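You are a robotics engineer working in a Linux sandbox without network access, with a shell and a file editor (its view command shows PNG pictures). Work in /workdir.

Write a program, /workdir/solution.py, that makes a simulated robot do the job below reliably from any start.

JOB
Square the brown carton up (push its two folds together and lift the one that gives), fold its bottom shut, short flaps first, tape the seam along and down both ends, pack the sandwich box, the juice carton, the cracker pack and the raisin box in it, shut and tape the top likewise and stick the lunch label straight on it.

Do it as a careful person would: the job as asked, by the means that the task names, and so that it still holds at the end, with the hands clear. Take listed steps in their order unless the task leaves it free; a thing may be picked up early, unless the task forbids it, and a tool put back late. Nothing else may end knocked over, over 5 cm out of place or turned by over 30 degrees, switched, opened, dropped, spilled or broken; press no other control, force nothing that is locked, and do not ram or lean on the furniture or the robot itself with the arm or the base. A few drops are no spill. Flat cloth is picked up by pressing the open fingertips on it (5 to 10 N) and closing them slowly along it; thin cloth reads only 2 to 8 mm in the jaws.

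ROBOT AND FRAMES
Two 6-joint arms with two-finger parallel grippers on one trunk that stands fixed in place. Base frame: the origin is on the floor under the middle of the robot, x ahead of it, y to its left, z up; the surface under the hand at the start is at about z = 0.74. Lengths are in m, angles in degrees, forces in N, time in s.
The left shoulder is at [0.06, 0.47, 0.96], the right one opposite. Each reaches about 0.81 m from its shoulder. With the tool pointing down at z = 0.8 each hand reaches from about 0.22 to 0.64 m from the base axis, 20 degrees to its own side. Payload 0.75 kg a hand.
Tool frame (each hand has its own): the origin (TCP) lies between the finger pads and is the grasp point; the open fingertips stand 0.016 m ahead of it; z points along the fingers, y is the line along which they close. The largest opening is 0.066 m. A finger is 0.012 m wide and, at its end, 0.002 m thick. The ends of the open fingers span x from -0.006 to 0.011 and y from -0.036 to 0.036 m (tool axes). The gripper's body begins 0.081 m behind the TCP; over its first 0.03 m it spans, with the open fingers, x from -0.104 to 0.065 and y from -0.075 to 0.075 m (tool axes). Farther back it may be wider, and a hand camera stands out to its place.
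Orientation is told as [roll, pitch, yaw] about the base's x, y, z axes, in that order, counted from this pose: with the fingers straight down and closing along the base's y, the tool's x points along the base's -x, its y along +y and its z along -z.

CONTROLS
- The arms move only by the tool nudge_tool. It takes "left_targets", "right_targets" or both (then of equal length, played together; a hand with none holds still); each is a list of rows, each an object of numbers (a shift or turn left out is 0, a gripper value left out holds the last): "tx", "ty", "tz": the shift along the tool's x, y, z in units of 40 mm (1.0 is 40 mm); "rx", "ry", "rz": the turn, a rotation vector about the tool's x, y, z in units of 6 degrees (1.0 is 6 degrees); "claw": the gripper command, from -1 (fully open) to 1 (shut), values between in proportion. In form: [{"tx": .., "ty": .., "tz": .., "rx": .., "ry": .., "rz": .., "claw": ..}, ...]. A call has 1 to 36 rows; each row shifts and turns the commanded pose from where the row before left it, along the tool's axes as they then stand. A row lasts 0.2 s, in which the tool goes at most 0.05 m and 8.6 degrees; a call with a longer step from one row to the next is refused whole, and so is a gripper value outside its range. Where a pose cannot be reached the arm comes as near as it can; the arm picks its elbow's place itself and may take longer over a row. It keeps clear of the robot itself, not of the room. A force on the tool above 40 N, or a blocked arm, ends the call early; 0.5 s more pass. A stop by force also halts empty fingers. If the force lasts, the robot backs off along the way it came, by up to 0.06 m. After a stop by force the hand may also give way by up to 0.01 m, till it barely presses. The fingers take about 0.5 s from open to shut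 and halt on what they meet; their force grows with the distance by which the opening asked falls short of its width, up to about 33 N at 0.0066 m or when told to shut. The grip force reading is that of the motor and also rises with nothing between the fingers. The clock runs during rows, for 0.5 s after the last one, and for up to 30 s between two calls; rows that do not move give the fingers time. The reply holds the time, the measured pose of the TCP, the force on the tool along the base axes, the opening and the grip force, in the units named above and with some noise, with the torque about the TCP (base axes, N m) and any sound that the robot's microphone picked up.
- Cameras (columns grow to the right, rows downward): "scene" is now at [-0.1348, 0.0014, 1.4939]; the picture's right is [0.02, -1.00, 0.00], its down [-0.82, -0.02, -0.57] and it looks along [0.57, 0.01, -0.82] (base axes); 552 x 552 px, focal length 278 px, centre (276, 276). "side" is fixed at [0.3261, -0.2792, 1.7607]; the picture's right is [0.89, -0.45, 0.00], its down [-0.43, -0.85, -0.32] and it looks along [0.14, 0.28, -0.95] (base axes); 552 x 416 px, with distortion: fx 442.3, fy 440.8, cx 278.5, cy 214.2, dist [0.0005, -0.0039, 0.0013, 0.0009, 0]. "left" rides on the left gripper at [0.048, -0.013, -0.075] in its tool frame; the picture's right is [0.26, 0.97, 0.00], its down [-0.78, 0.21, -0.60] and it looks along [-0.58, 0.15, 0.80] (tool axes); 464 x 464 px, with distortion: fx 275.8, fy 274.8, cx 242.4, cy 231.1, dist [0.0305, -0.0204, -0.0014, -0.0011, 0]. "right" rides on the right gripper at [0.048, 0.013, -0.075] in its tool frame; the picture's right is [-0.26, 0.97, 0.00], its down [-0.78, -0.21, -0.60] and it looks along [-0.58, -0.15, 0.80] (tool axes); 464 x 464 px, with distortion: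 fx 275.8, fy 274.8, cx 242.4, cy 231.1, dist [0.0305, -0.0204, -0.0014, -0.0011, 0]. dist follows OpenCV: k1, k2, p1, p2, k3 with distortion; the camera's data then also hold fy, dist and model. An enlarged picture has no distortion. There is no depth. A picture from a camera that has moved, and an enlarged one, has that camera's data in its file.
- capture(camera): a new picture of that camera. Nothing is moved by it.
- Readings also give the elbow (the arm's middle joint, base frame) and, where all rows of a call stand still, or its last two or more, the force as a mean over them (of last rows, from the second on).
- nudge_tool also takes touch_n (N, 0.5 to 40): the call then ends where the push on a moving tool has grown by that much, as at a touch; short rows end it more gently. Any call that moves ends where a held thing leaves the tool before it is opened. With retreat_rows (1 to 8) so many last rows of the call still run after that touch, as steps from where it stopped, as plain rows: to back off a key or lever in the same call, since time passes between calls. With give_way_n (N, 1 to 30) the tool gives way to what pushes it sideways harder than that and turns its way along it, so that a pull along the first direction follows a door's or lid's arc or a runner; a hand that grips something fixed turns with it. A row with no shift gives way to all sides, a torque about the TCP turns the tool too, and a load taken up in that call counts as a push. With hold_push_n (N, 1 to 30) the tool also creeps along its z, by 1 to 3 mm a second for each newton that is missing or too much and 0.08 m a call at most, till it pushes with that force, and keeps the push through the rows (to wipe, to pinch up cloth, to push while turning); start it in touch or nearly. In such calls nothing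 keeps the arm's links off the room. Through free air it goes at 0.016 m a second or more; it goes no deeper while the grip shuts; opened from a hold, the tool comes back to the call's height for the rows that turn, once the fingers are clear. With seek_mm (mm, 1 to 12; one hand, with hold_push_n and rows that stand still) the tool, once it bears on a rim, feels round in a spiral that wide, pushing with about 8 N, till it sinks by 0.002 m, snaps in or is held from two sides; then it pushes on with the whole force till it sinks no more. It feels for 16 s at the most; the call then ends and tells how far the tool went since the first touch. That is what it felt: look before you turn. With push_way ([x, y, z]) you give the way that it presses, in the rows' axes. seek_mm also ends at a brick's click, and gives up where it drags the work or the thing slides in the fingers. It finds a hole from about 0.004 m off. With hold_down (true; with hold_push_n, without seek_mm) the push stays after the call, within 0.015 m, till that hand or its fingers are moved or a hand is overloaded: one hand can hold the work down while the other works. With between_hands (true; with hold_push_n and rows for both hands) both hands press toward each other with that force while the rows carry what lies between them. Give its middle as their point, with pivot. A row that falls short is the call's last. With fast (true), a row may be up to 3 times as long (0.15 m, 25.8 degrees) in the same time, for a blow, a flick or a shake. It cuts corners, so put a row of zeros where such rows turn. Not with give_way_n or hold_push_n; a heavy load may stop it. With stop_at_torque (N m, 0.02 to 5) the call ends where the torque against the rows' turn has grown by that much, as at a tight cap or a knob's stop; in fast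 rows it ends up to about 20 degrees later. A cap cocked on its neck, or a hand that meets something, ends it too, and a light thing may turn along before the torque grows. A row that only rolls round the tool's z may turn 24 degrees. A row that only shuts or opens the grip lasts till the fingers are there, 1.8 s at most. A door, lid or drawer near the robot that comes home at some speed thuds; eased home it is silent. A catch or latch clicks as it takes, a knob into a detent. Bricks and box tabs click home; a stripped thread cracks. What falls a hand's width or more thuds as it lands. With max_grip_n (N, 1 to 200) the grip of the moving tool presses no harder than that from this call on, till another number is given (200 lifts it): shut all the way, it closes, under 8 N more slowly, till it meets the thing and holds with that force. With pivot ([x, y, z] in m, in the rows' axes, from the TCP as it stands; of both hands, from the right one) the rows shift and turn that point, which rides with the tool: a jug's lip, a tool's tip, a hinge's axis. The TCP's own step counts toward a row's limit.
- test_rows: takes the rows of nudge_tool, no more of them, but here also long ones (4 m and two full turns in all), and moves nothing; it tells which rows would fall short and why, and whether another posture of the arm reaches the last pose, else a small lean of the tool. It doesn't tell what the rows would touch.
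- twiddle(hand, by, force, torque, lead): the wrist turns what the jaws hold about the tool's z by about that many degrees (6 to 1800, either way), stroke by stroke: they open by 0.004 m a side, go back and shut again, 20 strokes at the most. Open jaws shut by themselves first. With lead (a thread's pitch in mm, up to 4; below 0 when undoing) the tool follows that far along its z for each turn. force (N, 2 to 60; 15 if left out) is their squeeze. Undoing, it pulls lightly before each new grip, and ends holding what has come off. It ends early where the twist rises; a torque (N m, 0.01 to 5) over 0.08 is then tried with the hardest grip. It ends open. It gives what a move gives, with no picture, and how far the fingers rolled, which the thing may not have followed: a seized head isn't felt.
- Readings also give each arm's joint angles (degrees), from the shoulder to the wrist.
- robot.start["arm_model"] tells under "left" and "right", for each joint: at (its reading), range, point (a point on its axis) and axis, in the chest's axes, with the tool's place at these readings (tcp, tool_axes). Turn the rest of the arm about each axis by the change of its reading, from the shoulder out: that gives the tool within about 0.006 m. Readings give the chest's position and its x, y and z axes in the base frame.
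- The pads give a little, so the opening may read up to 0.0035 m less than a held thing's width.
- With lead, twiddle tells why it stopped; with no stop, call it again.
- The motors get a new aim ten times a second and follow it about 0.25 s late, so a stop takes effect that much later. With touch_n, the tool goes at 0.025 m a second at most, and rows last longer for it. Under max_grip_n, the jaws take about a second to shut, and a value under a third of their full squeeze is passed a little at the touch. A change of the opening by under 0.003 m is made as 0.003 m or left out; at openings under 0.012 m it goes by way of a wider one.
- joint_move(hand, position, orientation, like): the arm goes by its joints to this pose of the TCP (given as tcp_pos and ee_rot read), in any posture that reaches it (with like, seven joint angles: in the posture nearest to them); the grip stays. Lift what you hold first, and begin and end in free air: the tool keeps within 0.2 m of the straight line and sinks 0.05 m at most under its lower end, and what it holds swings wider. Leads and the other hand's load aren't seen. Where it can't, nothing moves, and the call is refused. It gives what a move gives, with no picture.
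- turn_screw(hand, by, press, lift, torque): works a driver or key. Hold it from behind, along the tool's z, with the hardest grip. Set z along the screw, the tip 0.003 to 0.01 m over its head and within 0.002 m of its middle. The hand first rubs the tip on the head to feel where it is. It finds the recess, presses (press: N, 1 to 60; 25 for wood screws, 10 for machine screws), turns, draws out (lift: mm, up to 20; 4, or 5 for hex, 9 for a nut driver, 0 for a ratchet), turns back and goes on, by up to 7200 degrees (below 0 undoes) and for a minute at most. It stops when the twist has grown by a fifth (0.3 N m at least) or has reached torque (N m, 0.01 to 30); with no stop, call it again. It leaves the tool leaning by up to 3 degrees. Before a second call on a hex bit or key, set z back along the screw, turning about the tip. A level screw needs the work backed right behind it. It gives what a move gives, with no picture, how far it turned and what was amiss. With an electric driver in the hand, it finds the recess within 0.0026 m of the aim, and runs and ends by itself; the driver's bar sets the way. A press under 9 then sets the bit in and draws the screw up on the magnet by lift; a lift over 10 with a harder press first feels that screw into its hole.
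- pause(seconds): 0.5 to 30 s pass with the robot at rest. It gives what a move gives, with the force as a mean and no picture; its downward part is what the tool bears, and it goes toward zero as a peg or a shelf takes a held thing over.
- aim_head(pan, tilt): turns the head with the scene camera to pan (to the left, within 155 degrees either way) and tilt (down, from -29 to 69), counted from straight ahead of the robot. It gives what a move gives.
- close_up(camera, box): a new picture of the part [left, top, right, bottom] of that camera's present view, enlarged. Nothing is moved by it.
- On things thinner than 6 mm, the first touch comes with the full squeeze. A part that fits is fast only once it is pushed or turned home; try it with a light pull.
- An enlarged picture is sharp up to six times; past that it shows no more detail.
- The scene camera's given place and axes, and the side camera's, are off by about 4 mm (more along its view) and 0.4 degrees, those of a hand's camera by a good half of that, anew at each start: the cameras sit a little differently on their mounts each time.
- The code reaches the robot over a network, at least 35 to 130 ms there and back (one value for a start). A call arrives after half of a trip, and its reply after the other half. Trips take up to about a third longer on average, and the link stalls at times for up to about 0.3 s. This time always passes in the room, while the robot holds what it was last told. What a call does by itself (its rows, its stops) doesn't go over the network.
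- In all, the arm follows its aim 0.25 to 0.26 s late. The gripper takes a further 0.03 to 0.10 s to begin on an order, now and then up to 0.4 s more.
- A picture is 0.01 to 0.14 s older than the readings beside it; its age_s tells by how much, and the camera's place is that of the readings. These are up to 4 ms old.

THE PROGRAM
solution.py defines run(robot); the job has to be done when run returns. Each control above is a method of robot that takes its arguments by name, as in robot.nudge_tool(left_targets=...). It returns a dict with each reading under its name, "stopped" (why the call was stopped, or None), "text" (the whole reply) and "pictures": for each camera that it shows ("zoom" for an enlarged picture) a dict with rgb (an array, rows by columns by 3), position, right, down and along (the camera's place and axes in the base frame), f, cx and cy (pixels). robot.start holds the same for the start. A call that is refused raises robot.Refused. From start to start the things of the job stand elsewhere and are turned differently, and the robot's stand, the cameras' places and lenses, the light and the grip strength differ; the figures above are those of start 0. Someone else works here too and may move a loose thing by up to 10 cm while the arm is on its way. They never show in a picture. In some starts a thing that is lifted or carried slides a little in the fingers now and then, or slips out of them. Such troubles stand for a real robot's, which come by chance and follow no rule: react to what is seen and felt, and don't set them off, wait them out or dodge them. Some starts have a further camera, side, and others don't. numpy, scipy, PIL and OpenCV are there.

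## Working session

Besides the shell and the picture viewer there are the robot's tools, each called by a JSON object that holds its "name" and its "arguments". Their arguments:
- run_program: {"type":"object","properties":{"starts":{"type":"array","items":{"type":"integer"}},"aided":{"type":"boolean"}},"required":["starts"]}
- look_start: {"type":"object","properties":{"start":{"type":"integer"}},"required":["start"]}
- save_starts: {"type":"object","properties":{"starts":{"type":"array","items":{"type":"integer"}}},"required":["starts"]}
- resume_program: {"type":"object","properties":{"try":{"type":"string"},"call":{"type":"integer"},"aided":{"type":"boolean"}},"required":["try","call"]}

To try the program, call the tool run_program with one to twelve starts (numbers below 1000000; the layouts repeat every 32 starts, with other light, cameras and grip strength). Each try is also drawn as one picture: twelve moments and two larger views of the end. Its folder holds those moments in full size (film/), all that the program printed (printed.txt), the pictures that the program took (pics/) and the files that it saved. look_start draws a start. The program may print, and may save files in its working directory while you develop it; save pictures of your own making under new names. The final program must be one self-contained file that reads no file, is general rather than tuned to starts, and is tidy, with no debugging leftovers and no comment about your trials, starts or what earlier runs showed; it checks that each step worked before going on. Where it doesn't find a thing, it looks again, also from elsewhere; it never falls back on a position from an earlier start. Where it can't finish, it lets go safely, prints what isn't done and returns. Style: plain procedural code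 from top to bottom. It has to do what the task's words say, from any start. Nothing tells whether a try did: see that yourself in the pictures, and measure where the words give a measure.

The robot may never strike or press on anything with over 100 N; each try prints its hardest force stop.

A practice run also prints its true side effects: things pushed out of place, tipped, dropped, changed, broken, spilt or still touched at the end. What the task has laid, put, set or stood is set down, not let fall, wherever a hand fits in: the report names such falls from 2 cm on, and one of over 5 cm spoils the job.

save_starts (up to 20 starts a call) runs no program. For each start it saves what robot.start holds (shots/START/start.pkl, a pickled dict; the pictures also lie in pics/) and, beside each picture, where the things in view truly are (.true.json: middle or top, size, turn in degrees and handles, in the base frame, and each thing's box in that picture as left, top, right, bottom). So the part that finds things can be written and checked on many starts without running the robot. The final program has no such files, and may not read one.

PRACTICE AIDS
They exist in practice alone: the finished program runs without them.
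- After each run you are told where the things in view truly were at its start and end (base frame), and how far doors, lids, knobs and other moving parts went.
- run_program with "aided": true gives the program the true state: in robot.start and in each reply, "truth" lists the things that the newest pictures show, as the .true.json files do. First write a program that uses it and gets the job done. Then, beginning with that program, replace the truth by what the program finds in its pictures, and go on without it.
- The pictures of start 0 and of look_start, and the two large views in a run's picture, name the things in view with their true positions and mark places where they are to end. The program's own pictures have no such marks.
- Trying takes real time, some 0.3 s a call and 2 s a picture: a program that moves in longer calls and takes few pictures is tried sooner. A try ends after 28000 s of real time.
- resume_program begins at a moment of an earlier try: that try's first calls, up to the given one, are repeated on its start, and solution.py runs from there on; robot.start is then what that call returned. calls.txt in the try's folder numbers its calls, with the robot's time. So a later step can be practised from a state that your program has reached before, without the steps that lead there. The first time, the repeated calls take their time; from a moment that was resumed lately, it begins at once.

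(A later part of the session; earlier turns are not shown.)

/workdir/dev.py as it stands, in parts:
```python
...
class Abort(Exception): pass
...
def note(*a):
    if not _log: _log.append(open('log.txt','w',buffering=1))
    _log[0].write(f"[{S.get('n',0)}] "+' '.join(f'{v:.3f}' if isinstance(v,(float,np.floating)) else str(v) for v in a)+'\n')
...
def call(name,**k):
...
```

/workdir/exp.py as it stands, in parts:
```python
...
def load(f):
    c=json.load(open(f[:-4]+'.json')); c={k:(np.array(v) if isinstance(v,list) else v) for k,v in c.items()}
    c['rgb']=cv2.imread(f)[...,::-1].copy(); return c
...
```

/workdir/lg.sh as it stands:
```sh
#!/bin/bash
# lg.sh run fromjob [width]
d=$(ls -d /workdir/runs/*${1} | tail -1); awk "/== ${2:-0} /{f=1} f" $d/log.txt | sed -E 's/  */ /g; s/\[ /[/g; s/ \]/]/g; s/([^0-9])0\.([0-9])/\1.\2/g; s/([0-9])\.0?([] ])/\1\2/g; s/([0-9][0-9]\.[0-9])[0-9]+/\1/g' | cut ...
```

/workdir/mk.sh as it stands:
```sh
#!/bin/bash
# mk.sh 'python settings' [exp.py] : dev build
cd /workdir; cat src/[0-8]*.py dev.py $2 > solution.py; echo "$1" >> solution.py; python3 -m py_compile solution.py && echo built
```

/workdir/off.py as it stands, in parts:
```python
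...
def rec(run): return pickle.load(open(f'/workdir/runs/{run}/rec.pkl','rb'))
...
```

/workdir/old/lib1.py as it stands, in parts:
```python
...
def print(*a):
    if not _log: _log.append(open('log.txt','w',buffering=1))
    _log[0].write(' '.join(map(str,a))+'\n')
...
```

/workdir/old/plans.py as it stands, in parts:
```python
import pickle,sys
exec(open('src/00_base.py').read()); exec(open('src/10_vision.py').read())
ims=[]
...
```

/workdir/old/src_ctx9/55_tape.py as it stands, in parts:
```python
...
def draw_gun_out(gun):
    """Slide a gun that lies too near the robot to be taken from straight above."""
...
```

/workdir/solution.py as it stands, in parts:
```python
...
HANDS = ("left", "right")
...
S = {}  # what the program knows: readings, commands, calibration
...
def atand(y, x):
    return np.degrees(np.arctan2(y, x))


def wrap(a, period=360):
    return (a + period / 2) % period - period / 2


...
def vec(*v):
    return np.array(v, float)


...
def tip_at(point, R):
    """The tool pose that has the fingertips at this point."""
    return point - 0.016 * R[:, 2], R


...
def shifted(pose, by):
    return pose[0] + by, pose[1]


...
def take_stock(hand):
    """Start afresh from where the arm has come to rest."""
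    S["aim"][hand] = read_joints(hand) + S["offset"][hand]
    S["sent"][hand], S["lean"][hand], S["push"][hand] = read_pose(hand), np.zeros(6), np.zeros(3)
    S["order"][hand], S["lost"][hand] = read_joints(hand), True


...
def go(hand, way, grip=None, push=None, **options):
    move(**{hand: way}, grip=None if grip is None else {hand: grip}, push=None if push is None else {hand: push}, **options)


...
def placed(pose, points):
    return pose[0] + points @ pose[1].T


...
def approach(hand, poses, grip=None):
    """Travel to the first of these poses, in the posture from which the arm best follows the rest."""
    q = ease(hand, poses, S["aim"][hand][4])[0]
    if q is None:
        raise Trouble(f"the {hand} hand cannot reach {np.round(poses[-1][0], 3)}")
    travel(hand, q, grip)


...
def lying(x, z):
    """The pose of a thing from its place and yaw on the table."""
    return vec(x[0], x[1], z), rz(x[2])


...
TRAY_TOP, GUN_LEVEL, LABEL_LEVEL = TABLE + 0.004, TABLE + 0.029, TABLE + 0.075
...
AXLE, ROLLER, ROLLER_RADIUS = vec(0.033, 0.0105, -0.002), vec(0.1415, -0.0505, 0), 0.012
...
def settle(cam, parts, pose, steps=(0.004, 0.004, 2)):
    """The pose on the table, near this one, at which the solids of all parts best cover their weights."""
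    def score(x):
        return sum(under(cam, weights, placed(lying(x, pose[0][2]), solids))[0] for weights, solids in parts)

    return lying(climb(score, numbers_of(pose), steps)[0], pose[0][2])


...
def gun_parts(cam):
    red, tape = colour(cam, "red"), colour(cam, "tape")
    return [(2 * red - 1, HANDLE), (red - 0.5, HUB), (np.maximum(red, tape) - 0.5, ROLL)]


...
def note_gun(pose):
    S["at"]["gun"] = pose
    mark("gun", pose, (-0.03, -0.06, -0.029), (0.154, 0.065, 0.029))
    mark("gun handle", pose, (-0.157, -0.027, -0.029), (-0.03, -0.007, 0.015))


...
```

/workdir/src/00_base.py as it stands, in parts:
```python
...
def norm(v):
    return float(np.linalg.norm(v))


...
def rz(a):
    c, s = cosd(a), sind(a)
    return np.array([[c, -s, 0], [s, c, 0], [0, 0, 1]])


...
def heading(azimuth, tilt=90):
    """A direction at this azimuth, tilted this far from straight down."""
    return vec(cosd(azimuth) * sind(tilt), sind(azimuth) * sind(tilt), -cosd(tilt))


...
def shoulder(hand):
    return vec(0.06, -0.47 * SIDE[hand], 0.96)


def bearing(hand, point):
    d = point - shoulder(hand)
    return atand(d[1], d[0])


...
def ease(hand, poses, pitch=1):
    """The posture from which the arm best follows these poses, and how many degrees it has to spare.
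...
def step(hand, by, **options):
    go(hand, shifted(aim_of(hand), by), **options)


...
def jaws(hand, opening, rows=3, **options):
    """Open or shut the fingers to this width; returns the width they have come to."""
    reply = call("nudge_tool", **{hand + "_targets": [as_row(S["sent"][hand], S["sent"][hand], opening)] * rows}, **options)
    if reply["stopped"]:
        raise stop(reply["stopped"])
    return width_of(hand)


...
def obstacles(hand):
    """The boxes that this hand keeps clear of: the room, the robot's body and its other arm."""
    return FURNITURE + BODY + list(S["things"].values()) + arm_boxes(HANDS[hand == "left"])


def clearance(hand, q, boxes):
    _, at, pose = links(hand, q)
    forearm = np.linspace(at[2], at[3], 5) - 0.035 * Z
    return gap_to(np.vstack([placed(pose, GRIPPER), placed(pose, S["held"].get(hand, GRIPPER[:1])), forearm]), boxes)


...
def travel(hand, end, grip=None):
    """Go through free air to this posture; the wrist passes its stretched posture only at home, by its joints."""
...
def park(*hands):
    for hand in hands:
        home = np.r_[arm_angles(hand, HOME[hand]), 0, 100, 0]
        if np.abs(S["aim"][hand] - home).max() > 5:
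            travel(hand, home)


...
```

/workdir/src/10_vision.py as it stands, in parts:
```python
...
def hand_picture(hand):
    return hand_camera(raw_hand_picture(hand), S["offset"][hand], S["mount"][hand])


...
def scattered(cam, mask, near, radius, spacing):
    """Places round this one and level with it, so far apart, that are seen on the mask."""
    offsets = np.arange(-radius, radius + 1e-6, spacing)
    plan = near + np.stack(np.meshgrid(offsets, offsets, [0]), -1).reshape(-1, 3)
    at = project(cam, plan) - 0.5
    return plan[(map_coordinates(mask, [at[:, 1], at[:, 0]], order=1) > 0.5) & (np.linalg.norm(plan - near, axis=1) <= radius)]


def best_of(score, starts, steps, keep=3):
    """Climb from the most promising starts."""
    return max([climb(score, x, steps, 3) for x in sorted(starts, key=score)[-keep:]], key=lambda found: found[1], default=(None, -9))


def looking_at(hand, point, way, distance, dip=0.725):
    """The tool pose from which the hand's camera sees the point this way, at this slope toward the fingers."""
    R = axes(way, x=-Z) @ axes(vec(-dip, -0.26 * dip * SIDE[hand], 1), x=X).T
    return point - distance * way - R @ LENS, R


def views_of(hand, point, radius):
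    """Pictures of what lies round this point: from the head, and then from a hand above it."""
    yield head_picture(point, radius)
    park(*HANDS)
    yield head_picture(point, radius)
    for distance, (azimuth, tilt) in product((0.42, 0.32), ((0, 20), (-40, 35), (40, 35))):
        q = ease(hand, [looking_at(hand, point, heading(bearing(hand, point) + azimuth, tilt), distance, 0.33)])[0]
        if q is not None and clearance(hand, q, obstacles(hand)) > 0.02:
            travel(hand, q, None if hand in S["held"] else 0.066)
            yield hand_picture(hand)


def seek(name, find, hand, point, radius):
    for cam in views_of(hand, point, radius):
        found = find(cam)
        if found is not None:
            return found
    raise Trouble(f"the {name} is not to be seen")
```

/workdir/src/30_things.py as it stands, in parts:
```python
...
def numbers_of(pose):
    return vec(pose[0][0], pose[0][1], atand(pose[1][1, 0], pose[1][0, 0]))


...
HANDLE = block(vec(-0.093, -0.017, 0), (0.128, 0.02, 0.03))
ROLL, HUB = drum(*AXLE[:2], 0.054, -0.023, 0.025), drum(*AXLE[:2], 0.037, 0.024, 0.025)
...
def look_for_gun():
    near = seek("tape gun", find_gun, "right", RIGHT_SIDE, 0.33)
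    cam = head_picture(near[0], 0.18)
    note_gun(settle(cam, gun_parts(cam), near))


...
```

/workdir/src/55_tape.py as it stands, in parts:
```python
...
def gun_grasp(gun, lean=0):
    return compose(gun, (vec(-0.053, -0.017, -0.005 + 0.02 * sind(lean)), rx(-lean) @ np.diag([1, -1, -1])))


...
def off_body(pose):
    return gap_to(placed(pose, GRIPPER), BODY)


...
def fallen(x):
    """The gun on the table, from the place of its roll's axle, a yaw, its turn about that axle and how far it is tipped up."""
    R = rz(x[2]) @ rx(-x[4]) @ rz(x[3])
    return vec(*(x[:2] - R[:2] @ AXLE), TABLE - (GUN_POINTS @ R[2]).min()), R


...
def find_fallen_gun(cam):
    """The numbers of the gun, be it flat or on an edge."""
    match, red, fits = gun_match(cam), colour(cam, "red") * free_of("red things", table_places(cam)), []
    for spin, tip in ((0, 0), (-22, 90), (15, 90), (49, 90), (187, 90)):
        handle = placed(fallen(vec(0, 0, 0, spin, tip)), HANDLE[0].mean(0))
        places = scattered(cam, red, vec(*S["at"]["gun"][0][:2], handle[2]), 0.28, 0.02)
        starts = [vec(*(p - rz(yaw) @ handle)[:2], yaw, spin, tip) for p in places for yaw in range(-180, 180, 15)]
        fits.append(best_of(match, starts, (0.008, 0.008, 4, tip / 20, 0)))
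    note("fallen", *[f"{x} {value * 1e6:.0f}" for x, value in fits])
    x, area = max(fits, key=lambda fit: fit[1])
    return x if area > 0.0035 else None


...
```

```bash
cd /workdir && cat > t47.py <<'E'
exec(open('off.py').read())
import json
seen={}
for f in sorted(glob.glob('shots/*/pics/*scene*.true.json')+glob.glob('shots/*/*scene*.true.json')):
    s=int(f.split('/')[1]); t=json.load(open(f)); t=t['things'] if isinstance(t,dict) else t
    for g in t:
        if g['name']=='red tape gun':
            c=vec(*g['centre']); d=vec(*g['handles'][0])-c; seen[s%32]=vec(c[0],c[1],wrap(atand(d[1],d[0])-atand(-0.017,-0.093)))
D=pickle.load(open('v/grips.pkl','rb'))
L=[(str(k),x) for k,x in seen.items()]+[(f'{r} {n} lean{l}',x) for r,n,l,c,x,d,sh in D if l>=16]+[('fail',vec(0.240,-0.363,-80))]
for k,x in L:
    o=[off_body(gun_grasp(lying(x,GUN_LEVEL),l))*1000 for l in (0,20,28)]
    if o[0]<0: print(k,x.round(3),np.round(o))
print(len(seen))
E
python3 t47.py; sed -n 77,95p solution.py; grep -n "def right_gun" -A8 src/55_tape.py; grep -n "def grip_gun" -A9 src/55_tape.py
```

```text
097_start25 185 lean20 [  0.259  -0.367 -84.578] [-10.   8.   8.]
097_start25 474 lean20 [  0.249  -0.382 -80.786] [-21.  -5.  -5.]
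097_start66 177 lean20 [  0.267  -0.415 -78.67 ] [-8. 11. 11.]
101_start107 181 lean20 [  0.253  -0.418 -91.197] [-8.  8.  8.]
108_start130 180 lean16 [  0.267  -0.415 -78.67 ] [-8. 11. 11.]
110_start139 196 lean20 [  0.253  -0.418 -91.197] [-8.  8.  8.]
111_start153 225 lean16 [  0.259  -0.367 -84.578] [-10.   8.   8.]
118_start7020 77 lean16 [  0.253  -0.345 -96.707] [-5. 13. 13.]
121_start7020 76 lean20 [  0.247  -0.356 -81.353] [-21.  -7.  -7.]
131_start7020 75 lean20 [  0.249  -0.37  -75.415] [-21.  -9.  -9.]
134_start32217 184 lean20 [  0.259  -0.367 -84.578] [-10.   8.   8.]
135_start32217 184 lean20 [  0.259  -0.367 -84.578] [-10.   8.   8.]
fail [  0.24   -0.363 -80.   ] [-26. -15. -15.]
2
def heading(azimuth, tilt=90):
    """A direction at this azimuth, tilted this far from straight down."""
    return vec(cosd(azimuth) * sind(tilt), sind(azimuth) * sind(tilt), -cosd(tilt))


def axes(z, x=None, y=None):
    """Tool axes with the fingers along z, and x or y as near as can be to the given one."""
    z = unit(z)
    if y is not None:
        x = np.cross(y, z)
    x = unit(x - z * np.dot(x, z))
    return np.column_stack([x, np.cross(z, x), z])


def tip_at(point, R):
    """The tool pose that has the fingertips at this point."""
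    return point - 0.016 * R[:, 2], R


145:def right_gun():
146-    """Find a gun that has fallen; if it stands on an edge, slide it by its roll to a free place and tip it on to its plate."""
147-    x = seek("tape gun", find_fallen_gun, "right", S["at"]["gun"][0], 0.3)
148-    if x[4] == 0:
149-        note_gun(fallen(x))
150-        return
151-    mark("gun", lying(x, TABLE), (-0.19, -0.03), (0.19, 0.03, 0.16))
152-    approach("right", tipping_way(fallen(x))[:2], grip=0.066)
153-    go("right", blend(*tipping_way(fallen(x))[:2], 0.4))
30:def grip_gun(lean):
31-    """Shut the fingers lightly on the handle, after a look from close by."""
32-    grasp = gun_grasp(S["at"]["gun"], lean)
33-    approach("right", [shifted(grasp, 0.09 * Z), grasp], grip=0.066)
34-    go("right", shifted(grasp, 0.045 * Z))
35-    cam = hand_picture("right")
36-    gun = settle(cam, gun_parts(cam), S["at"]["gun"], (0.003, 0.003, 0))
37-    note("gun", lean, (gun[0] - S["at"]["gun"][0]) * 1000, share(cam, colour(cam, "red"), placed(gun, HANDLE)))
38-    if norm(gun[0] - S["at"]["gun"][0]) > 0.02 or share(cam, colour(cam, "red"), placed(gun, HANDLE)) < 0.6:
39-        raise Trouble("the tape gun has been moved")
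```

```bash
cd /workdir && python3 - <<'E'
p='src/55_tape.py'; s=open(p).read()
s=s.replace('''    gun = settle(cam, gun_parts(cam), S["at"]["gun"], (0.003, 0.003, 0))
''','''    gun = settle(cam, gun_parts(cam)[:2], S["at"]["gun"], (0.003, 0.003, 0))  # the roll is left out: it glares
''')
s=s.replace('''def right_gun():''','''def draw_gun_out():
    """Draw a gun whose handle lies under the robot's deck back to its place, with the fingertips pressed on its hub."""
    gun, home = S["at"]["gun"], S["gun's home"]
    hub, goal = (tip_at(placed(pose, AXLE + 0.029 * Z), gun_grasp(home, 20)[1]) for pose in (gun, home))
    approach("right", [shifted(hub, 0.07 * Z), hub, goal], grip=0)
    go("right", hub, speed=0.04, push=-10 * Z)
    go("right", goal, speed=0.03)
    note_gun(shifted(gun, goal[0] - hub[0]))
    go("right", shifted(goal, 0.07 * Z), push=0 * Z)


def right_gun():''')
s=s.replace('''        note_gun(fallen(x))
        return
''','''        note_gun(fallen(x))
        if off_body(gun_grasp(fallen(x), 20)) < -0.005:
            draw_gun_out()
        return
''')
open(p,'w').write(s)
E
cat > exp.py <<'E'
_b2=begin
def begin(robot):
    _b2(robot)
    S["gun's home"]=lying(vec(0.289,-0.365,-84.6),GUN_LEVEL); note_gun(S["gun's home"])
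    for h in HANDS: take_stock(h)
E
sed -n 200,212p runs/135_start32217/calls.txt; head -3 runs/135_start32217/calls.txt; sed -n 257,307p solution.py; grep -n "def put_gun_away" -A12 src/55_tape.py
```

```text
200 418.3 s nudge_tool
201 419.1 s joint_move
202 420.3 s nudge_tool
203 422.2 s nudge_tool
204 423.0 s joint_move
205 424.4 s nudge_tool
206 426.2 s nudge_tool
207 427.4 s nudge_tool
208 430.1 s nudge_tool
209 430.2 s close_up
210 431.3 s close_up
211 432.1 s close_up
212 432.5 s close_up
1 0.8 s joint_move
2 3.0 s nudge_tool
3 3.8 s joint_move
def begin(robot):
    S.clear()
    S.update(robot=robot, reading=robot.start, aim={}, sent={}, lean={}, load={}, push={}, point={}, order={}, lost={},
             offset={}, mount={}, head=np.zeros(6), things={}, at={}, held={}, holding=None, without={}, drags=0, misses=0, done=[], doubts=[])
    for hand in HANDS:
        S["offset"][hand], S["mount"][hand] = np.zeros(6), np.zeros(6)
        S["load"][hand], S["point"][hand] = (0.0, np.zeros(3)), 0.016 * Z
        take_stock(hand)


def take_stock(hand):
    """Start afresh from where the arm has come to rest."""
    S["aim"][hand] = read_joints(hand) + S["offset"][hand]
    S["sent"][hand], S["lean"][hand], S["push"][hand] = read_pose(hand), np.zeros(6), np.zeros(3)
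    S["order"][hand], S["lost"][hand] = read_joints(hand), True


def command_for(hand, q):
    """The joint command that brings the arm truly to q, against sag and friction."""
    order = q - S["offset"][hand] - droop(hand, q)
    S["lean"][hand] = np.clip(S["lean"][hand] + (order - S["order"][hand]) / 0.15, -1, 1)
    S["aim"][hand], S["order"][hand] = q, order
    return np.clip(order + FRICTION * S["lean"][hand], Q_LOW + 0.2, Q_HIGH - 0.2)


def swing(hand, q):
    """Go by the joints; this also tells the arm its command anew after a stop."""
    order = command_for(hand, q)
    p, R = forward(hand, order)
    angles = Rotation.from_matrix(R @ DOWN).as_euler("xyz", degrees=True)
    reply = call("joint_move", hand=hand, position=p.tolist(), orientation=angles.tolist(),
                 like=np.insert(order, 2, 0).tolist())
    S["sent"][hand], S["lost"][hand] = (p, R), False
    if reply["stopped"]:
        raise stop(reply["stopped"])


def stop(why):
    for hand in HANDS:
        take_stock(hand)
        if "left the tool" in why:
            let_go(hand)
    return Trouble(f"a move was cut short ({why.split(';')[0]})")


def wake(hand):
    if S["lost"][hand]:
        with suppress(Trouble):
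            swing(hand, S["aim"][hand])


392:def put_gun_away():
393-    """Lay the gun in its place if it has fallen elsewhere."""
394-    if S["holding"] != "gun":
395-        if "gun's home" not in S:
396-            return True
397-        right_gun()
398-        if norm((numbers_of(S["at"]["gun"]) - numbers_of(gun_rest())) * (1, 1, 0.001)) < 0.015:
399-            return True
400-        take_gun()
401-    lay_gun()
```

```bash
cd /workdir && python3 - <<'E'
p='src/55_tape.py'; s=open(p).read()
s=s.replace('''        right_gun()
        if norm((numbers_of''','''        right_gun()
        park("right")
        look_for_gun()
        if norm((numbers_of''')
open(p,'w').write(s)
E
./mk.sh "WATCH=('free','over','top','mid','end'); UNTIL=8; RESUME=('134_start32217',6)" exp.py
```

```text
built
```

{"name": "resume_program", "arguments": {"try": "135_start32217", "call": 208, "aided": true}}

```text
start 32217: the program ran to its end; ended at 702 s after 190 calls; force stops 1, the hardest at 49 N; side effects: none; picture: runs/136_start32217/film.png
truly, at the start (base frame, m): brown carton middle [0.381, 0.02, 0.742], turned -123.0 degrees; sandwich box middle [0.349, 0.23, 0.764], turned 169.0 degrees; brown carton inside top [0.344, 0.044, 0.818], turned -123.0 degrees; juice carton middle [0.364, 0.306, 0.763], turned 169.0 degrees; cracker pack middle [0.377, 0.378, 0.758], turned 169.0 degrees; raisin box middle [0.39, 0.447, 0.755], turned 169.0 degrees; lunch label middle [0.437, -0.301, 0.815], turned -121.0 degrees; lunch tray middle [0.369, 0.336, 0.745], turned 169.0 degrees; brown carton back bottom flap middle [0.225, -0.057, 0.751], turned to 0.0 degrees (shut 90.0, open 0.0); brown carton back wall middle [0.299, -0.105, 0.751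], turned to 178.0 degrees (shut 90.0, open 0.0); brown carton front bottom flap middle [0.307, 0.069, 0.742], turned to 0.0 degrees (shut 90.0, open 0.0); brown carton left bottom flap middle [0.327, 0.092, 0.748], turned to 0.0 degrees (shut 90.0, open 0.0); brown carton left wall middle [0.398, 0.045, 0.748], turned to 2.0 degrees (shut 90.0, open 0.0); teal t-shirt middle [0.658, 0.459, 0.788], its own corners (two of the hem, then the upper outer ends) [[0.666, 0.365, 0.748], [0.639, 0.469, 0.746], [0.787, 0.378, 0.756], [0.598, 0.39, 0.745]], the middle of its top edge [0.69, 0.569, 0.749], 12% lying open; brown carton back top flap middle [0.374, -0.154, 0.751], turned to 0.0 degrees (shut 90.0, open 0.0); brown carton front top flap middle [0.456, -0.029, 0.742], turned to 0.0 degrees (shut 90.0, open 0.0)
truly, at the end (base frame, m): brown carton middle [0.285, -0.154, 0.866], turned -28.0 degrees; sandwich box middle [0.349, 0.23, 0.764], turned 169.0 degrees; brown carton inside top [0.321, -0.086, 0.911], turned -28.0 degrees; juice carton middle [0.364, 0.306, 0.763], turned 169.0 degrees; cracker pack middle [0.377, 0.378, 0.758], turned 169.0 degrees; raisin box middle [0.39, 0.447, 0.755], turned 169.0 degrees; lunch label middle [0.437, -0.301, 0.815], turned -121.0 degrees; red tape gun middle [0.225, -0.373, 0.769], turned -83.0 degrees; brown carton front bottom flap middle [0.299, -0.127, 0.94], turned to 52.3 degrees (shut 90.0, open 0.0); lunch tray middle [0.369, 0.336, 0.745], turned 169.0 degrees; brown carton right bottom flap middle [0.385, -0.118, 0.914], turned to 88.8 degrees (shut 90.0, open 0.0); brown carton front top flap middle [0.286, -0.153, 0.778], turned to 1.5 degrees (shut 90.0, open 0.0); label feeder middle [0.459, -0.315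, 0.777], turned -121.0 degrees; brown carton left bottom flap middle [0.262, -0.057, 0.914], turned to 88.8 degrees (shut 90.0, open 0.0); brown carton right wall middle [0.418, -0.137, 0.866], turned to 87.4 degrees (shut 90.0, open 0.0); brown carton back bottom flap middle [0.348, -0.048, 0.94], turned to 52.8 degrees (shut 90.0, open 0.0)
truly, parts that move: brown carton back bottom flap turns from 90 (shut) to 0 (open) degrees: 0 at the start, 0 to 52.8 on the way, 52.8 at the end; brown carton back wall turns from 90 (shut) to 0 (open) degrees: 178 at the start, 178 to 178 on the way, 178 at the end; brown carton front bottom flap turns from 90 (shut) to 0 (open) degrees: 0 at the start, 0 to 52.3 on the way, 52.3 at the end; brown carton left bottom flap turns from 90 (shut) to 0 (open) degrees: 0 at the start, 0 to 88.8 on the way, 88.8 at the end; brown carton left wall turns from 90 (shut) to 0 (open) degrees: 2 at the start, 2 to 87.4 on the way, 87.4 at the end; brown carton back top flap turns from 90 (shut) to 0 (open) degrees: 0 at the start, 0 to 0 on the way, 0 at the end; brown carton front top flap turns from 90 (shut) to 0 (open) degrees: 0 at the start, 0 to 1.5 on the way, 1.5 at the end; brown carton right bottom flap turns from 90 (shut) to 0 (open) degrees: 88.8 at the start, 88.8 to 88.8 on the way, 88.8 at the end
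Starting the step anew, since a move was cut short (stopped in row 3 (right hand): the force on the tool passed its limit at 49 N (the readings are from after the stop)).
Starting the step anew, since a move was cut short (out of reach).
Starting the step anew, since a move was cut short (out of reach).
Starting the step anew, since a move was cut short (out of reach).
Starting the step anew, since a move was cut short (out of reach).
Starting the step anew, since a move was cut short (out of reach).
Starting the step anew, since a move was cut short (out of reach).
Starting the step anew, since a move was cut short (out of reach).
Starting the step anew, since a move was cut short (out of reach).
Starting the step anew, since a move was cut short (out of reach).
Starting the step anew, since a move was cut short (out of reach).
Starting the step anew, since a move was cut short (out of reach).
Stopped, since a move was cut short (out of reach). Not done: tape the bottom; put the tape gun away; lay it on its end; stand it upright; pack the sandwich box; pack the juice carton; pack the cracker pack; pack the raisin box; fold the short top flaps; turn it for taping; fold the long top flaps; tape the top; put the tape gun away; stick the label on
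```

```bash
cd /workdir && cp old/final_4.py solution.py; ./lg.sh 136_start32217 6 220 | head -16; cat > t48.py <<'E'
exec(open('off.py').read())
R,pics,cal=rec('136_start32217')
for n,sent,aim,r in R[:16]:
    print(n,r['clock'],np.round(r['right_tcp_pos'],3),r['right_ee_rot'],np.round(sent['right'][0],3),r['right_ft_force'],r['right_gripper_width'],r['right_joint angles'],(r['stopped'] or '')[:30])
E
python3 t48.py; ls runs/136_start32217/film
```

```text
[178] == 6 tape_seam bottom up t=385 cpu=1
[179] fallen [.338 -.702 -163 0 0] 2520 [.309 -.58 177 .5 90] 2715 [.306 -.581 -169 15 90] 2717 [.292 -.577 -142 37.7 90] 2176 None -9000000
[180] fallen [.337 -.7 -163 0 0] 2534 [.309 -.58 177 .5 90] 2753 [.306 -.579 -169 15 90] 2758 [.296 -.573 -139 40 90] 2077 None -9000000
[181] STOP stopped (right hand): the arm was blocked; the commanded pose is now the measured one
[183] fallen [.235 -.411 -85 0 0] 5325 [.094 -.407 -181 -23.1 90] 2152 [.087 -.381 167 33 90] 3008 [.125 -.411 -177 58 90] 3639 [.105 -.342 -29 183.6 90] 2116
[187] STOP stopped in row 3 (right hand): the force on the tool passed its limit at 49 N (the readings are from after the stop); the commande
[187] TROUBLE a move was cut short (stopped in row 3 (right hand): the force on the tool passed its limit at 49 N (the readings are from after the stop))
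[196] fallen [.136 -.526 -149 0 0] 1924 [.108 -.423 -180 -23.1 90] 1960 [.075 -.433 -150 18.3 90] 2187 [.098 -.379 -139 49 90] 2143 [.118 -.472 15 188.1 90] 1969
[197] fallen [.136 -.526 -149 0 0] 1928 [.108 -.423 -180 -23.1 90] 1963 [.075 -.433 -150 18.3 90] 2192 [.098 -.379 -139 49 90] 2143 [.118 -.472 15 188.1 90] 1972
[199] fallen [.241 -.409 -84 0 0] 2022 [.119 -.376 165 -33.2 90] 1600 [.11 -.319 131 29.6 90] 2093 [.094 -.401 165 54.6 90] 2474 [.125 -.34 -30 187 90] 1541
[200] right hand out of reach, approached as far as the arm can: row 16 (row 16: the arm would meet the robot's body; short by .007 m and 4 degrees)
[200] TROUBLE a move was cut short (out of reach)
[206] right hand out of reach, approached as far as the arm can: row 1 (row 1: the arm would meet the robot's body; short by .006 m and .0 degrees)
[211] fallen [.13 -.524 -150 0 0] 1911 [.108 -.425 -179 -23.1 90] 1980 [.075 -.431 -151 18.3 90] 2195 [.098 -.377 -140 49 90] 2146 [.118 -.472 15 188.1 90] 1973
[212] fallen [.136 -.526 -149 0 0] 1928 [.108 -.423 -180 -23.1 90] 1963 [.075 -.433 -150 18.3 90] 2189 [.098 -.379 -139 49 90] 2145 [.118 -.472 15 188.1 90] 1972
[214] fallen [.241 -.409 -84 0 0] 1789 [.111 -.374 166 -26.5 90] 1571 [.081 -.475 -151 35.2 90] 2078 [.098 -.401 163 58 90] 2485 [.127 -.34 -30 191.5 90] 1550
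181 435.4 [ 0.209 -0.433  1.042] [-1.6, 5.2, 37.7] [ 0.191 -0.429  1.041] [2.1, -4.0, 1.8] 0.0278 [18.2, -36.7, 0.0, 125.9, -3.3, 95.2, -19.8] stopped (right hand): the arm 
182 436.6 [ 0.204 -0.396  1.09 ] [5.0, -2.5, 20.5] [ 0.209 -0.433  1.042] [1.1, 0.3, -5.1] 0.0656 [21.0, -39.0, 0.0, 117.9, 5.0, 98.6, 1.2] 
184 438.6 [ 0.203 -0.397  1.091] [4.7, -2.8, 22.5] [ 0.202 -0.397  1.094] [2.0, 0.1, -0.4] 0.0656 [21.1, -39.3, 0.0, 117.8, 4.9, 98.8, -0.7] 
185 442.1 [ 0.237 -0.41   0.878] [20.0, 1.1, 94.1] [ 0.202 -0.397  1.094] [0.5, 1.1, 3.9] 0.0 [15.6, -5.8, 0.0, 137.2, 3.1, 68.4, -79.9] 
186 444.4 [ 0.235 -0.412  0.813] [20.0, 0.9, 94.1] [ 0.238 -0.411  0.878] [-2.5, -3.1, 37.6] 0.0 [15.3, 5.8, 0.0, 141.4, 3.7, 52.7, -81.5] 
187 445.4 [ 0.237 -0.411  0.813] [21.7, 1.2, 94.1] [ 0.235 -0.412  0.807] [-6.4, -1.0, 19.3] 0.0 [15.3, 7.2, 0.0, 139.9, 3.7, 54.5, -81.4] stopped in row 3 (right hand):
188 446.2 [ 0.236 -0.411  0.813] [21.3, 1.0, 94.1] [ 0.237 -0.411  0.813] [5.8, 2.0, 6.6] 0.0 [15.3, 6.8, 0.0, 140.3, 3.8, 54.1, -81.5] 
189 447.6 [ 0.236 -0.411  0.813] [21.3, 1.0, 94.1] [ 0.237 -0.411  0.813] [4.3, 1.5, 7.3] 0.0 [15.3, 6.7, 0.0, 140.3, 3.8, 54.1, -81.5] 
190 449.4 [ 0.236 -0.411  0.813] [21.2, 1.0, 94.1] [ 0.237 -0.411  0.813] [3.7, 2.2, 7.6] 0.0 [15.3, 6.7, 0.0, 140.4, 3.8, 54.0, -81.5] 
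191 450.4 [ 0.237 -0.411  0.814] [21.1, 0.9, 94.1] [ 0.236 -0.411  0.813] [-0.6, -0.4, -6.4] 0.0 [15.3, 6.6, 0.0, 140.4, 3.8, 54.0, -81.5] 
192 451.7 [ 0.238 -0.41   0.816] [20.6, 0.8, 94.0] [ 0.243 -0.409  0.818] [-3.1, -0.9, 0.6] 0.015 [15.2, 5.9, 0.0, 140.3, 3.9, 54.3, -81.5] 
193 453.5 [ 0.244 -0.411  0.881] [21.2, 1.1, 94.3] [ 0.243 -0.409  0.818] [0.1, 0.9, -5.6] 0.015 [14.9, -4.0, 0.0, 135.0, 3.0, 70.1, -80.8] 
194 454.9 [ 0.244 -0.411  0.881] [21.2, 1.1, 94.3] [ 0.249 -0.409  0.887] [-0.1, 0.2, -5.5] 0.015 [14.9, -4.1, 0.0, 135.0, 3.0, 70.1, -80.8] 
195 458.4 [ 0.19  -0.431  1.04 ] [-0.8, 8.7, 15.6] [ 0.249 -0.409  0.887] [0.7, -1.1, -3.8] 0.015 [17.6, -37.2, 0.0, 126.7, -0.5, 99.3, 1.8] 
198 461.7 [ 0.138 -0.422  1.089] [4.4, -2.2, 27.6] [ 0.191 -0.43   1.046] [0.0, 0.0, -4.4] 0.066 [21.2, -51.9, 0.0, 123.2, 4.9, 107.0, -5.1] 
200 467.0 [ 0.065 -0.36   1.056] [-0.3, -12.3, 7.2] [ 0.138 -0.419  1.093] [1.0, -0.6, 2.6] 0.066 [109.3, -48.3, 0.0, 129.3, -12.2, 101.7, 99.9] 
00_385s.png
01_409s.png
02_433s.png
03_458s.png
04_484s.png
05_510s.png
06_567s.png
07_597s.png
08_629s.png
09_662s.png
10_698s.png
11_702s.png
```

View /workdir/runs/136_start32217/film.png

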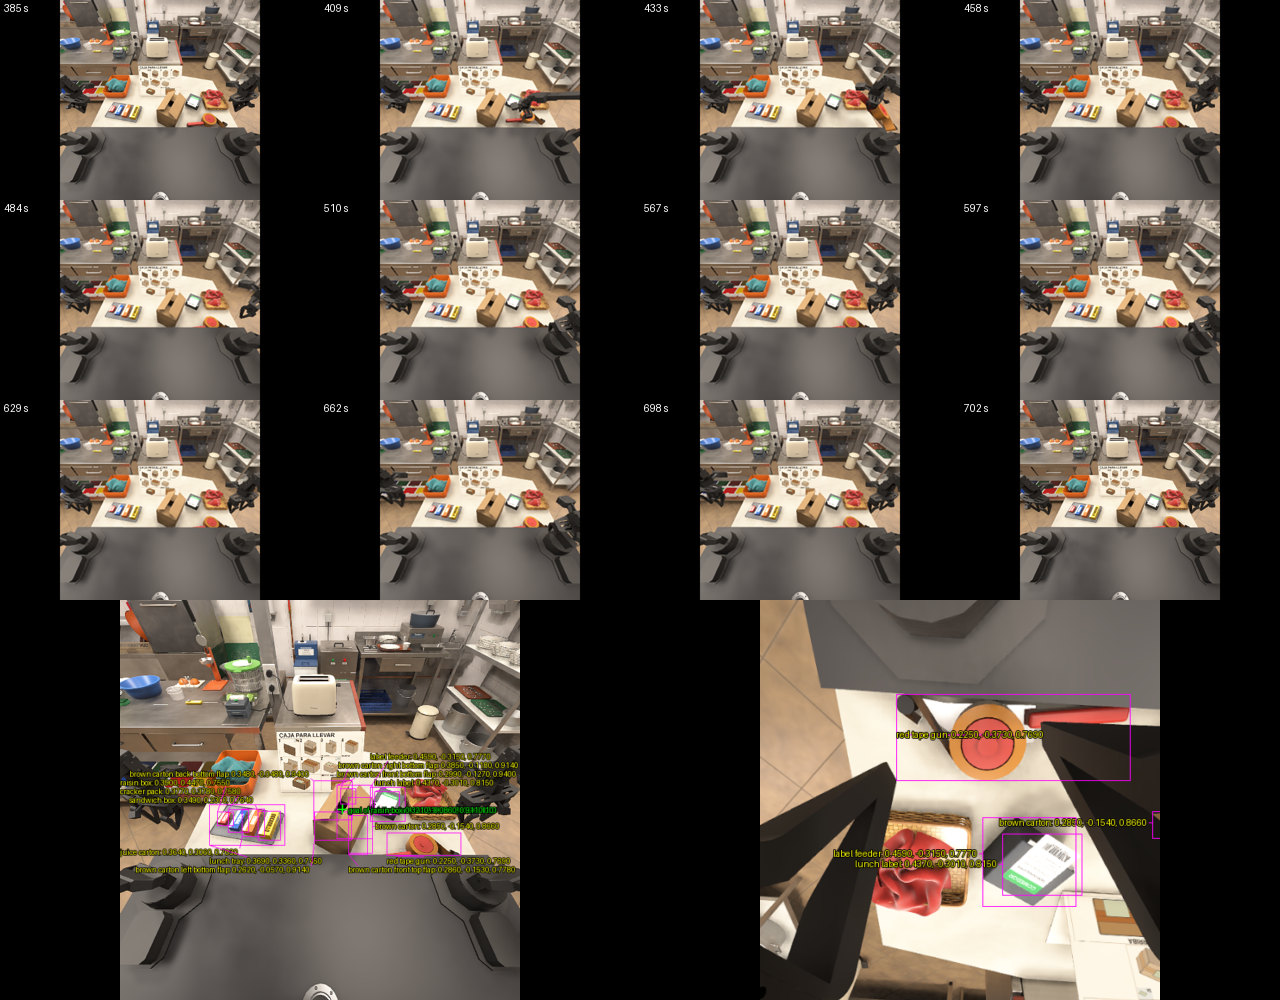

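```bash
cd /workdir && python3 - <<'E'
p='src/55_tape.py'; s=open(p).read()
old=s[s.index('    hub, goal = (tip_at(placed(pose, AXLE'):s.index('def right_gun():')]
new='''    hub, goal = (tip_at(placed(pose, AXLE + 0.04 * Z), gun_grasp(home, 20)[1]) for pose in (gun, home))
    approach("right", [shifted(hub, 0.06 * Z), hub, goal], grip=0)
    go("right", hub, speed=0.05)
    go("right", [hub, goal], speed=0.03, least=8, hold_push_n=6)
    note_gun(shifted(gun, goal[0] - hub[0]))
    take_stock("right")
    step("right", 0.07 * Z)


'''
s=s.replace(old,new)
old=s[s.index('    for spin, tip in ((0, 0), (-22, 90)'):s.index('        fits.append(best_of(match')]
new='''    for part, spin, tip in [(HUB, 0, 0), (HANDLE, 0, 0)] + [(HANDLE, spin, 90) for spin in (-22, 15, 49, 187)]:
        middle = placed(fallen(vec(0, 0, 0, spin, tip)), part[0].mean(0))
        places = scattered(cam, red, vec(*S["at"]["gun"][0][:2], middle[2]), 0.28, 0.02)
        starts = [vec(*(p - rz(yaw) @ middle)[:2], yaw, spin, tip) for p in places for yaw in range(-180, 180, 15)]
'''
s=s.replace(old,new)
open(p,'w').write(s)
p='src/10_vision.py'; s=open(p).read()
old=s[s.index('    for distance, (azimuth, tilt) in product((0.42, 0.32)'):s.index('def seek(')]
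print(old)
new='''    yield hand_picture(hand)
    for distance, (azimuth, tilt) in product((0.42, 0.32), ((0, 20), (-40, 35), (40, 35))):
        pose = looking_at(hand, point, heading(bearing(hand, point) + azimuth, tilt), distance, 0.33)
        q = ease(hand, [pose])[0]
        if q is not None and clearance(hand, q, obstacles(hand)) > 0.02 and norm(pose[0] - shoulder(hand)) > 0.19:
            travel(hand, q, None if hand in S["held"] else 0.066)
            yield hand_picture(hand)


'''
s=s.replace(old,new); open(p,'w').write(s)
E
grep -n "seek(\|views_of(" src/*.py | cut -c1-200
cat > exp.py <<'E'
_b2=begin
def begin(robot):
    _b2(robot)
    S["gun's home"]=lying(vec(0.289,-0.365,-84.6),GUN_LEVEL); note_gun(S["gun's home"])
    for h in HANDS: take_stock(h)
    jaws('right',0.066,max_grip_n=200); call('pause',seconds=2); park('right')
E
./mk.sh "WATCH=('free','over','top','mid','end'); UNTIL=8; RESUME=('134_start32217',6)" exp.py
```

```text
    for distance, (azimuth, tilt) in product((0.42, 0.32), ((0, 20), (-40, 35), (40, 35))):
        q = ease(hand, [looking_at(hand, point, heading(bearing(hand, point) + azimuth, tilt), distance, 0.33)])[0]
        if q is not None and clearance(hand, q, obstacles(hand)) > 0.02:
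            travel(hand, q, None if hand in S["held"] else 0.066)
            yield hand_picture(hand)



src/10_vision.py:301:def views_of(hand, point, radius):
src/10_vision.py:315:def seek(name, find, hand, point, radius):
src/10_vision.py:316:    for cam in views_of(hand, point, radius):
src/30_things.py:78:    blue = seek("cracker pack", lambda cam: find_pack(cam, "cracker pack", LEFT_SIDE, 0.36), "left", LEFT_SIDE, 0.34)[0]
src/30_things.py:80:        note_pack(name, seek(name, lambda cam: find_pack(cam, name, blue, 0.18), "left", blue, 0.24))
src/30_things.py:111:    near = seek("tape gun", find_gun, "right", RIGHT_SIDE, 0.33)
src/30_things.py:130:    near = seek("label", lambda cam: find_label(cam, vec(0.53, -0.3, LABEL_LEVEL), 0.3), "right", RIGHT_SIDE, 0.33)
src/55_tape.py:159:    x = seek("tape gun", find_fallen_gun, "right", S["at"]["gun"][0], 0.3)
src/60_pack.py:44:        pose = seek(name, lambda cam: find_pack(cam, name, last, 0.03) or find_pack(cam, name, last, 0.14), "left", last, 0.2)
src/60_pack.py:46:        pose = seek(name, lambda cam: find_pack(cam, name, middle, 0.34), "left", middle, 0.34)
built
```

{"name": "resume_program", "arguments": {"try": "135_start32217", "call": 208, "aided": true}}

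```text
start 32217: the program ran to its end; ended at 721 s after 167 calls; force stops 0; side effects: none; picture: runs/137_start32217/film.png
truly, at the start (base frame, m): brown carton middle [0.381, 0.02, 0.742], turned -123.0 degrees; sandwich box middle [0.349, 0.23, 0.764], turned 169.0 degrees; brown carton inside top [0.344, 0.044, 0.818], turned -123.0 degrees; juice carton middle [0.364, 0.306, 0.763], turned 169.0 degrees; cracker pack middle [0.377, 0.378, 0.758], turned 169.0 degrees; raisin box middle [0.39, 0.447, 0.755], turned 169.0 degrees; lunch label middle [0.437, -0.301, 0.815], turned -121.0 degrees; lunch tray middle [0.369, 0.336, 0.745], turned 169.0 degrees; brown carton back bottom flap middle [0.225, -0.057, 0.751], turned to 0.0 degrees (shut 90.0, open 0.0); brown carton back wall middle [0.299, -0.105, 0.751], turned to 178.0 degrees (shut 90.0, open 0.0); brown carton front bottom flap middle [0.307, 0.069, 0.742], turned to 0.0 degrees (shut 90.0, open 0.0); brown carton left bottom flap middle [0.327, 0.092, 0.748], turned to 0.0 degrees (shut 90.0, open 0.0); brown carton left wall middle [0.398, 0.045, 0.748], turned to 2.0 degrees (shut 90.0, open 0.0); teal t-shirt middle [0.658, 0.459, 0.788], its own corners (two of the hem, then the upper outer ends) [[0.666, 0.365, 0.748], [0.639, 0.469, 0.746], [0.787, 0.378, 0.756], [0.598, 0.39, 0.745]], the middle of its top edge [0.69, 0.569, 0.749], 12% lying open; brown carton back top flap middle [0.374, -0.154, 0.751], turned to 0.0 degrees (shut 90.0, open 0.0); brown carton front top flap middle [0.456, -0.029, 0.742], turned to 0.0 degrees (shut 90.0, open 0.0)
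truly, at the end (base frame, m): brown carton middle [0.288, -0.157, 0.866], turned -27.0 degrees; sandwich box middle [0.349, 0.23, 0.764], turned 169.0 degrees; brown carton inside top [0.323, -0.089, 0.911], turned -27.0 degrees; juice carton middle [0.364, 0.306, 0.763], turned 169.0 degrees; cracker pack middle [0.377, 0.378, 0.758], turned 169.0 degrees; raisin box middle [0.39, 0.447, 0.755], turned 169.0 degrees; lunch label middle [0.437, -0.301, 0.815], turned -121.0 degrees; brown carton right bottom flap middle [0.385, -0.12, 0.913], turned to 90.0 degrees (shut 90.0, open 0.0); brown carton right wall middle [0.419, -0.138, 0.866], turned to 89.0 degrees (shut 90.0, open 0.0); brown carton front bottom flap middle [0.305, -0.123, 0.917], turned to 90.3 degrees (shut 90.0, open 0.0); label feeder middle [0.459, -0.315, 0.777], turned -121.0 degrees; brown carton back bottom flap middle [0.343, -0.055, 0.917], turned to 90.3 degrees (shut 90.0, open 0.0); brown carton right top flap middle [0.419, -0.138, 0.782], turned to -0.1 degrees (shut 90.0, open 0.0); brown carton left bottom flap middle [0.263, -0.058, 0.913], turned to 90.0 degrees (shut 90.0, open 0.0); brown carton front top flap middle [0.288, -0.157, 0.778], turned to 0.7 degrees (shut 90.0, open 0.0); brown carton back wall middle [0.36, -0.022, 0.866], turned to 91.0 degrees (shut 90.0, open 0.0)
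truly, parts that move: brown carton back bottom flap turns from 90 (shut) to 0 (open) degrees: 0 at the start, 0 to 90.3 on the way, 90.3 at the end; brown carton back wall turns from 90 (shut) to 0 (open) degrees: 178 at the start, 90.9 to 178 on the way, 91 at the end; brown carton front bottom flap turns from 90 (shut) to 0 (open) degrees: 0 at the start, 0 to 90.3 on the way, 90.3 at the end; brown carton left bottom flap turns from 90 (shut) to 0 (open) degrees: 0 at the start, 0 to 90.1 on the way, 90 at the end; brown carton left wall turns from 90 (shut) to 0 (open) degrees: 2 at the start, 2 to 89.1 on the way, 89 at the end; brown carton back top flap turns from 90 (shut) to 0 (open) degrees: 0 at the start, -0.7 to 0.9 on the way, 0.7 at the end; brown carton front top flap turns from 90 (shut) to 0 (open) degrees: 0 at the start, -1.4 to 1.5 on the way, 0.7 at the end; brown carton right bottom flap turns from 90 (shut) to 0 (open) degrees: 88.8 at the start, 87.8 to 90 on the way, 90 at the end
Starting the step anew, since the carton has been moved.
Stopped, since until. Not done: lay it on its end; stand it upright; pack the sandwich box; pack the juice carton; pack the cracker pack; pack the raisin box; fold the short top flaps; turn it for taping; fold the long top flaps; tape the top; put the tape gun away; stick the label on
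```

```bash
cd /workdir && cp old/final_4.py solution.py; ./lg.sh 137_start32217 6 200 | grep -v "heard: rip" | head -60; sed -i 's/136_start/137_start/; s/R\[:16\]/R[:14]/' t48.py; python3 t48.py
```

```text
[180] == 6 tape_seam bottom up t=436 cpu=0
[181] fallen [.271 -.319 -79 0 0] 7104 [.271 -.319 -79 0 0] 7158 [.188 -.367 -152 -23.1 90] 2260 [.198 -.363 -122 16.1 90] 1988 [.213 -.329 -77 49 90] 3436 [.223 -.327 90 187 90] 2392
[182] seen bottom up [.336 -.06] [-21 4 85 88 52 53] .010 | m[.332 -.075 .866] y-21 t90 fbf=52 lbf=89 rbf=89 rw=87
[182] here 32.8
[182] place [.335 -.085 -28] 1.160
[182] place [0 0] .000
[182] hold .284
[192] confirm [0 0 0] 0
[199] fallen [.27 -.319 -79 0 0] 5331 [.271 -.319 -79 0 0] 5389 [.175 -.249 150 -32.1 90] 2065 [.194 -.276 -75 21.7 90] 1948 [.214 -.329 -77 49 90] 3211 [.185 -.358 16 191.5 90] 1863
[206] seen bottom up [.331 -.087] [-28 2 84 88 52 53] .000 | m[.326 -.085 .866] y-28 t90 bbf=53 fbf=52 lbf=88 rbf=88 rw=89
[206] here 1.570
[211] gun 20 [-.75 -.375 0] .845
[214] gun width .031
[223] gun 0 [-.75 2.062 0] .968
[226] gun width .022
[230] held [46.7 -.008 .006] .609 .022
[232] confirm [52 18 6] 21359
[232] TROUBLE the carton has been moved
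[238] slide [54 5 0]
[246] seen bottom up [.383 -.071] [-22 2 86 88 53 52] .010 | m[.378 -.069 .866] y-22 t90 fbf=52 lbf=88 lw=89 rbf=88
[246] here 2030.9
[246] place [.335 -.09 -28] .990
[246] place [0 0] .000
[246] hold .284
[254] confirm [0 0 -0] 6
[267] seen bottom up [.329 -.092] [-28 2 87 87 52 52] .000 | m[.325 -.09 .866] y-27 t90 bbf=52 fbf=52 lbf=88 rbf=88 rw=89
[267] here 1.966
[272] gun 4 [-1.125 1.875 0] .970
[275] gun width .022
[284] gun 0 [-1.125 2.25 0] .967
[287] gun width .022
[291] held [46 0 .009] .618 .022
[293] confirm [0 0 0] 0
[296] pressed [-1 1 .5] [.328 -.091 -27] | m[.325 -.09 .866] y-27 t90 bbf=90 fbf=90 ftf=1 lbf=90 lw=89 rbf=90 rw=89
[298] slide [51 12 -4]
[300] free roller [138 -4 -40] lean -1 skew -1 al 46 side 1 F [1 0 -1] m [.323 -.089]
[300] free [.247 -.821 1.226]
[305] over roller [87 2 12] lean 6 skew -1 al 47 side -2 F [7 12 2] m [.323 -.089]
[307] bear -5.100 [-4.1 -4 -.7]
[309] top roller [86 -0 11] lean 8 skew -0 al 47 side -2 F [-2 -4 2] m [.323 -.089]
[316] bear 1.100 [5.2 4.7 10.7]
[318] mid roller [52 0 11] lean 15 skew 0 al 46 side -2 F [2 4 9] m [.322 -.089]
[320] end roller [-95 -3 11] lean 24 skew -1 al 46 side -2 F [5 -5 4] m [.322 -.089]
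[331] heard: snap
[334] slide [60.7 25 -3]
[342] seen bottom up [.328 -.091] [-27 1 90 90 90 90] .000 | m[.324 -.089 .866] y-27 t90 bbf=90 fbf=90 lbf=90 rbf=90 rw=89
[342] here 2.658
[343] tape [12 16 20 23 26 29 31 34 34 35 35 36 35 35 34 33 31 30 27 25]
[343] tape [39 35 33]
[345] tape [20 19 17]
[345] == 7 put_gun_away t=721 cpu=14
[345] == end t=721 cpu=14
179 433.8 [ 0.235 -0.413  1.017] [-0.9, 3.9, 58.0] [ 0.191 -0.429  1.041] [0.6, -0.4, 2.9] 0.0658 [21.4, -31.4, 0.0, 127.3, -3.1, 86.7, -36.4] 
180 436.4 [ 0.235 -0.413  1.016] [-0.9, 4.0, 58.0] [ 0.191 -0.429  1.041] [0.2, 0.4, 1.5] 0.0658 [21.4, -31.4, 0.0, 127.4, -3.1, 86.7, -36.4] 
183 439.9 [ 0.235 -0.413  1.016] [-0.9, 4.0, 58.0] [ 0.191 -0.429  1.041] [-0.2, -0.2, 2.1] 0.0658 [21.4, -31.4, 0.0, 127.5, -3.1, 86.6, -36.4] 
184 443.2 [ 0.235 -0.413  1.016] [-0.9, 4.0, 58.0] [ 0.191 -0.429  1.041] [-0.3, 0.2, 1.7] 0.0658 [21.4, -31.4, 0.0, 127.5, -3.2, 86.6, -36.4] 
185 444.9 [ 0.235 -0.414  1.016] [-0.9, 4.1, 58.0] [ 0.191 -0.429  1.041] [1.0, -1.0, 0.8] 0.0658 [21.4, -31.4, 0.0, 127.5, -3.2, 86.6, -36.4] 
186 448.4 [ 0.235 -0.414  1.016] [-0.9, 4.1, 58.0] [ 0.191 -0.429  1.041] [0.1, 0.3, 0.0] 0.0658 [21.4, -31.4, 0.0, 127.5, -3.2, 86.6, -36.4] 
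187 449.6 [ 0.192 -0.429  1.042] [-0.5, 7.8, 16.2] [ 0.191 -0.429  1.041] [0.4, 0.0, -4.0] 0.0658 [17.8, -37.3, 0.0, 126.4, -0.3, 98.8, 1.4] 
188 452.7 [ 0.395 -0.362  1.169] [-1.8, -69.5, 19.4] [ 0.193 -0.428  1.047] [0.2, -0.7, 4.0] 0.0658 [18.1, -37.4, 0.0, 126.5, -1.4, 21.4, 0.8] 
189 454.3 [ 0.393 -0.363  1.316] [-178.7, -66.8, -163.5] [ 0.397 -0.363  1.173] [-1.2, -1.0, 0.6] 0.0658 [17.7, -37.2, 0.0, 126.7, -0.6, -22.7, 0.0] 
190 457.8 [ 0.287 -0.172  0.981] [-65.0, -69.9, 133.1] [ 0.392 -0.363  1.322] [0.1, 0.9, 3.9] 0.0658 [38.0, -5.7, 0.0, 153.6, -35.9, -54.3, 0.0] 
191 459.4 [ 0.29  -0.162  0.885] [-64.3, -70.1, 132.4] [ 0.285 -0.17   0.982] [-2.4, -2.9, 4.9] 0.0658 [39.7, 23.0, 0.0, 152.1, -27.5, -77.0, -15.8] 
193 460.7 [ 0.295 -0.148  0.884] [-64.4, -70.2, 132.5] [ 0.293 -0.16   0.888] [-3.0, -4.5, 4.0] 0.0658 [41.8, 23.6, 0.0, 149.4, -25.6, -75.3, -15.0] 
194 461.9 [ 0.296 -0.147  0.884] [-64.3, -70.2, 132.4] [ 0.298 -0.146  0.887] [-3.6, -9.5, -7.1] 0.0658 [41.8, 23.6, 0.0, 149.3, -25.5, -75.1, -15.0] 
195 463.8 [ 0.286 -0.165  0.886] [-65.9, -70.3, 128.1] [ 0.296 -0.139  0.896] [-0.5, -5.2, -9.6] 0.0658 [45.5, 22.9, 0.0, 154.4, -15.5, -79.5, -17.4] 
```

```bash
cd /workdir && cat > exp.py <<'E'
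_b2=begin
def begin(robot):
    _b2(robot)
    for h in HANDS: take_stock(h)
    look_for_gun(); real=S["at"]["gun"]; note('at',numbers_of(real))
    S["gun's home"]=lying(vec(0.222,-0.373,-83),GUN_LEVEL); draw_gun_out(); park('right')
    S["gun's home"]=real; note_gun(real)
_tg=take_gun
def take_gun():
    _tg(); raise Abort()
E
./mk.sh "WATCH=(); UNTIL=8; RESUME=('134_start32217',6)" exp.py
```

```text
built
```

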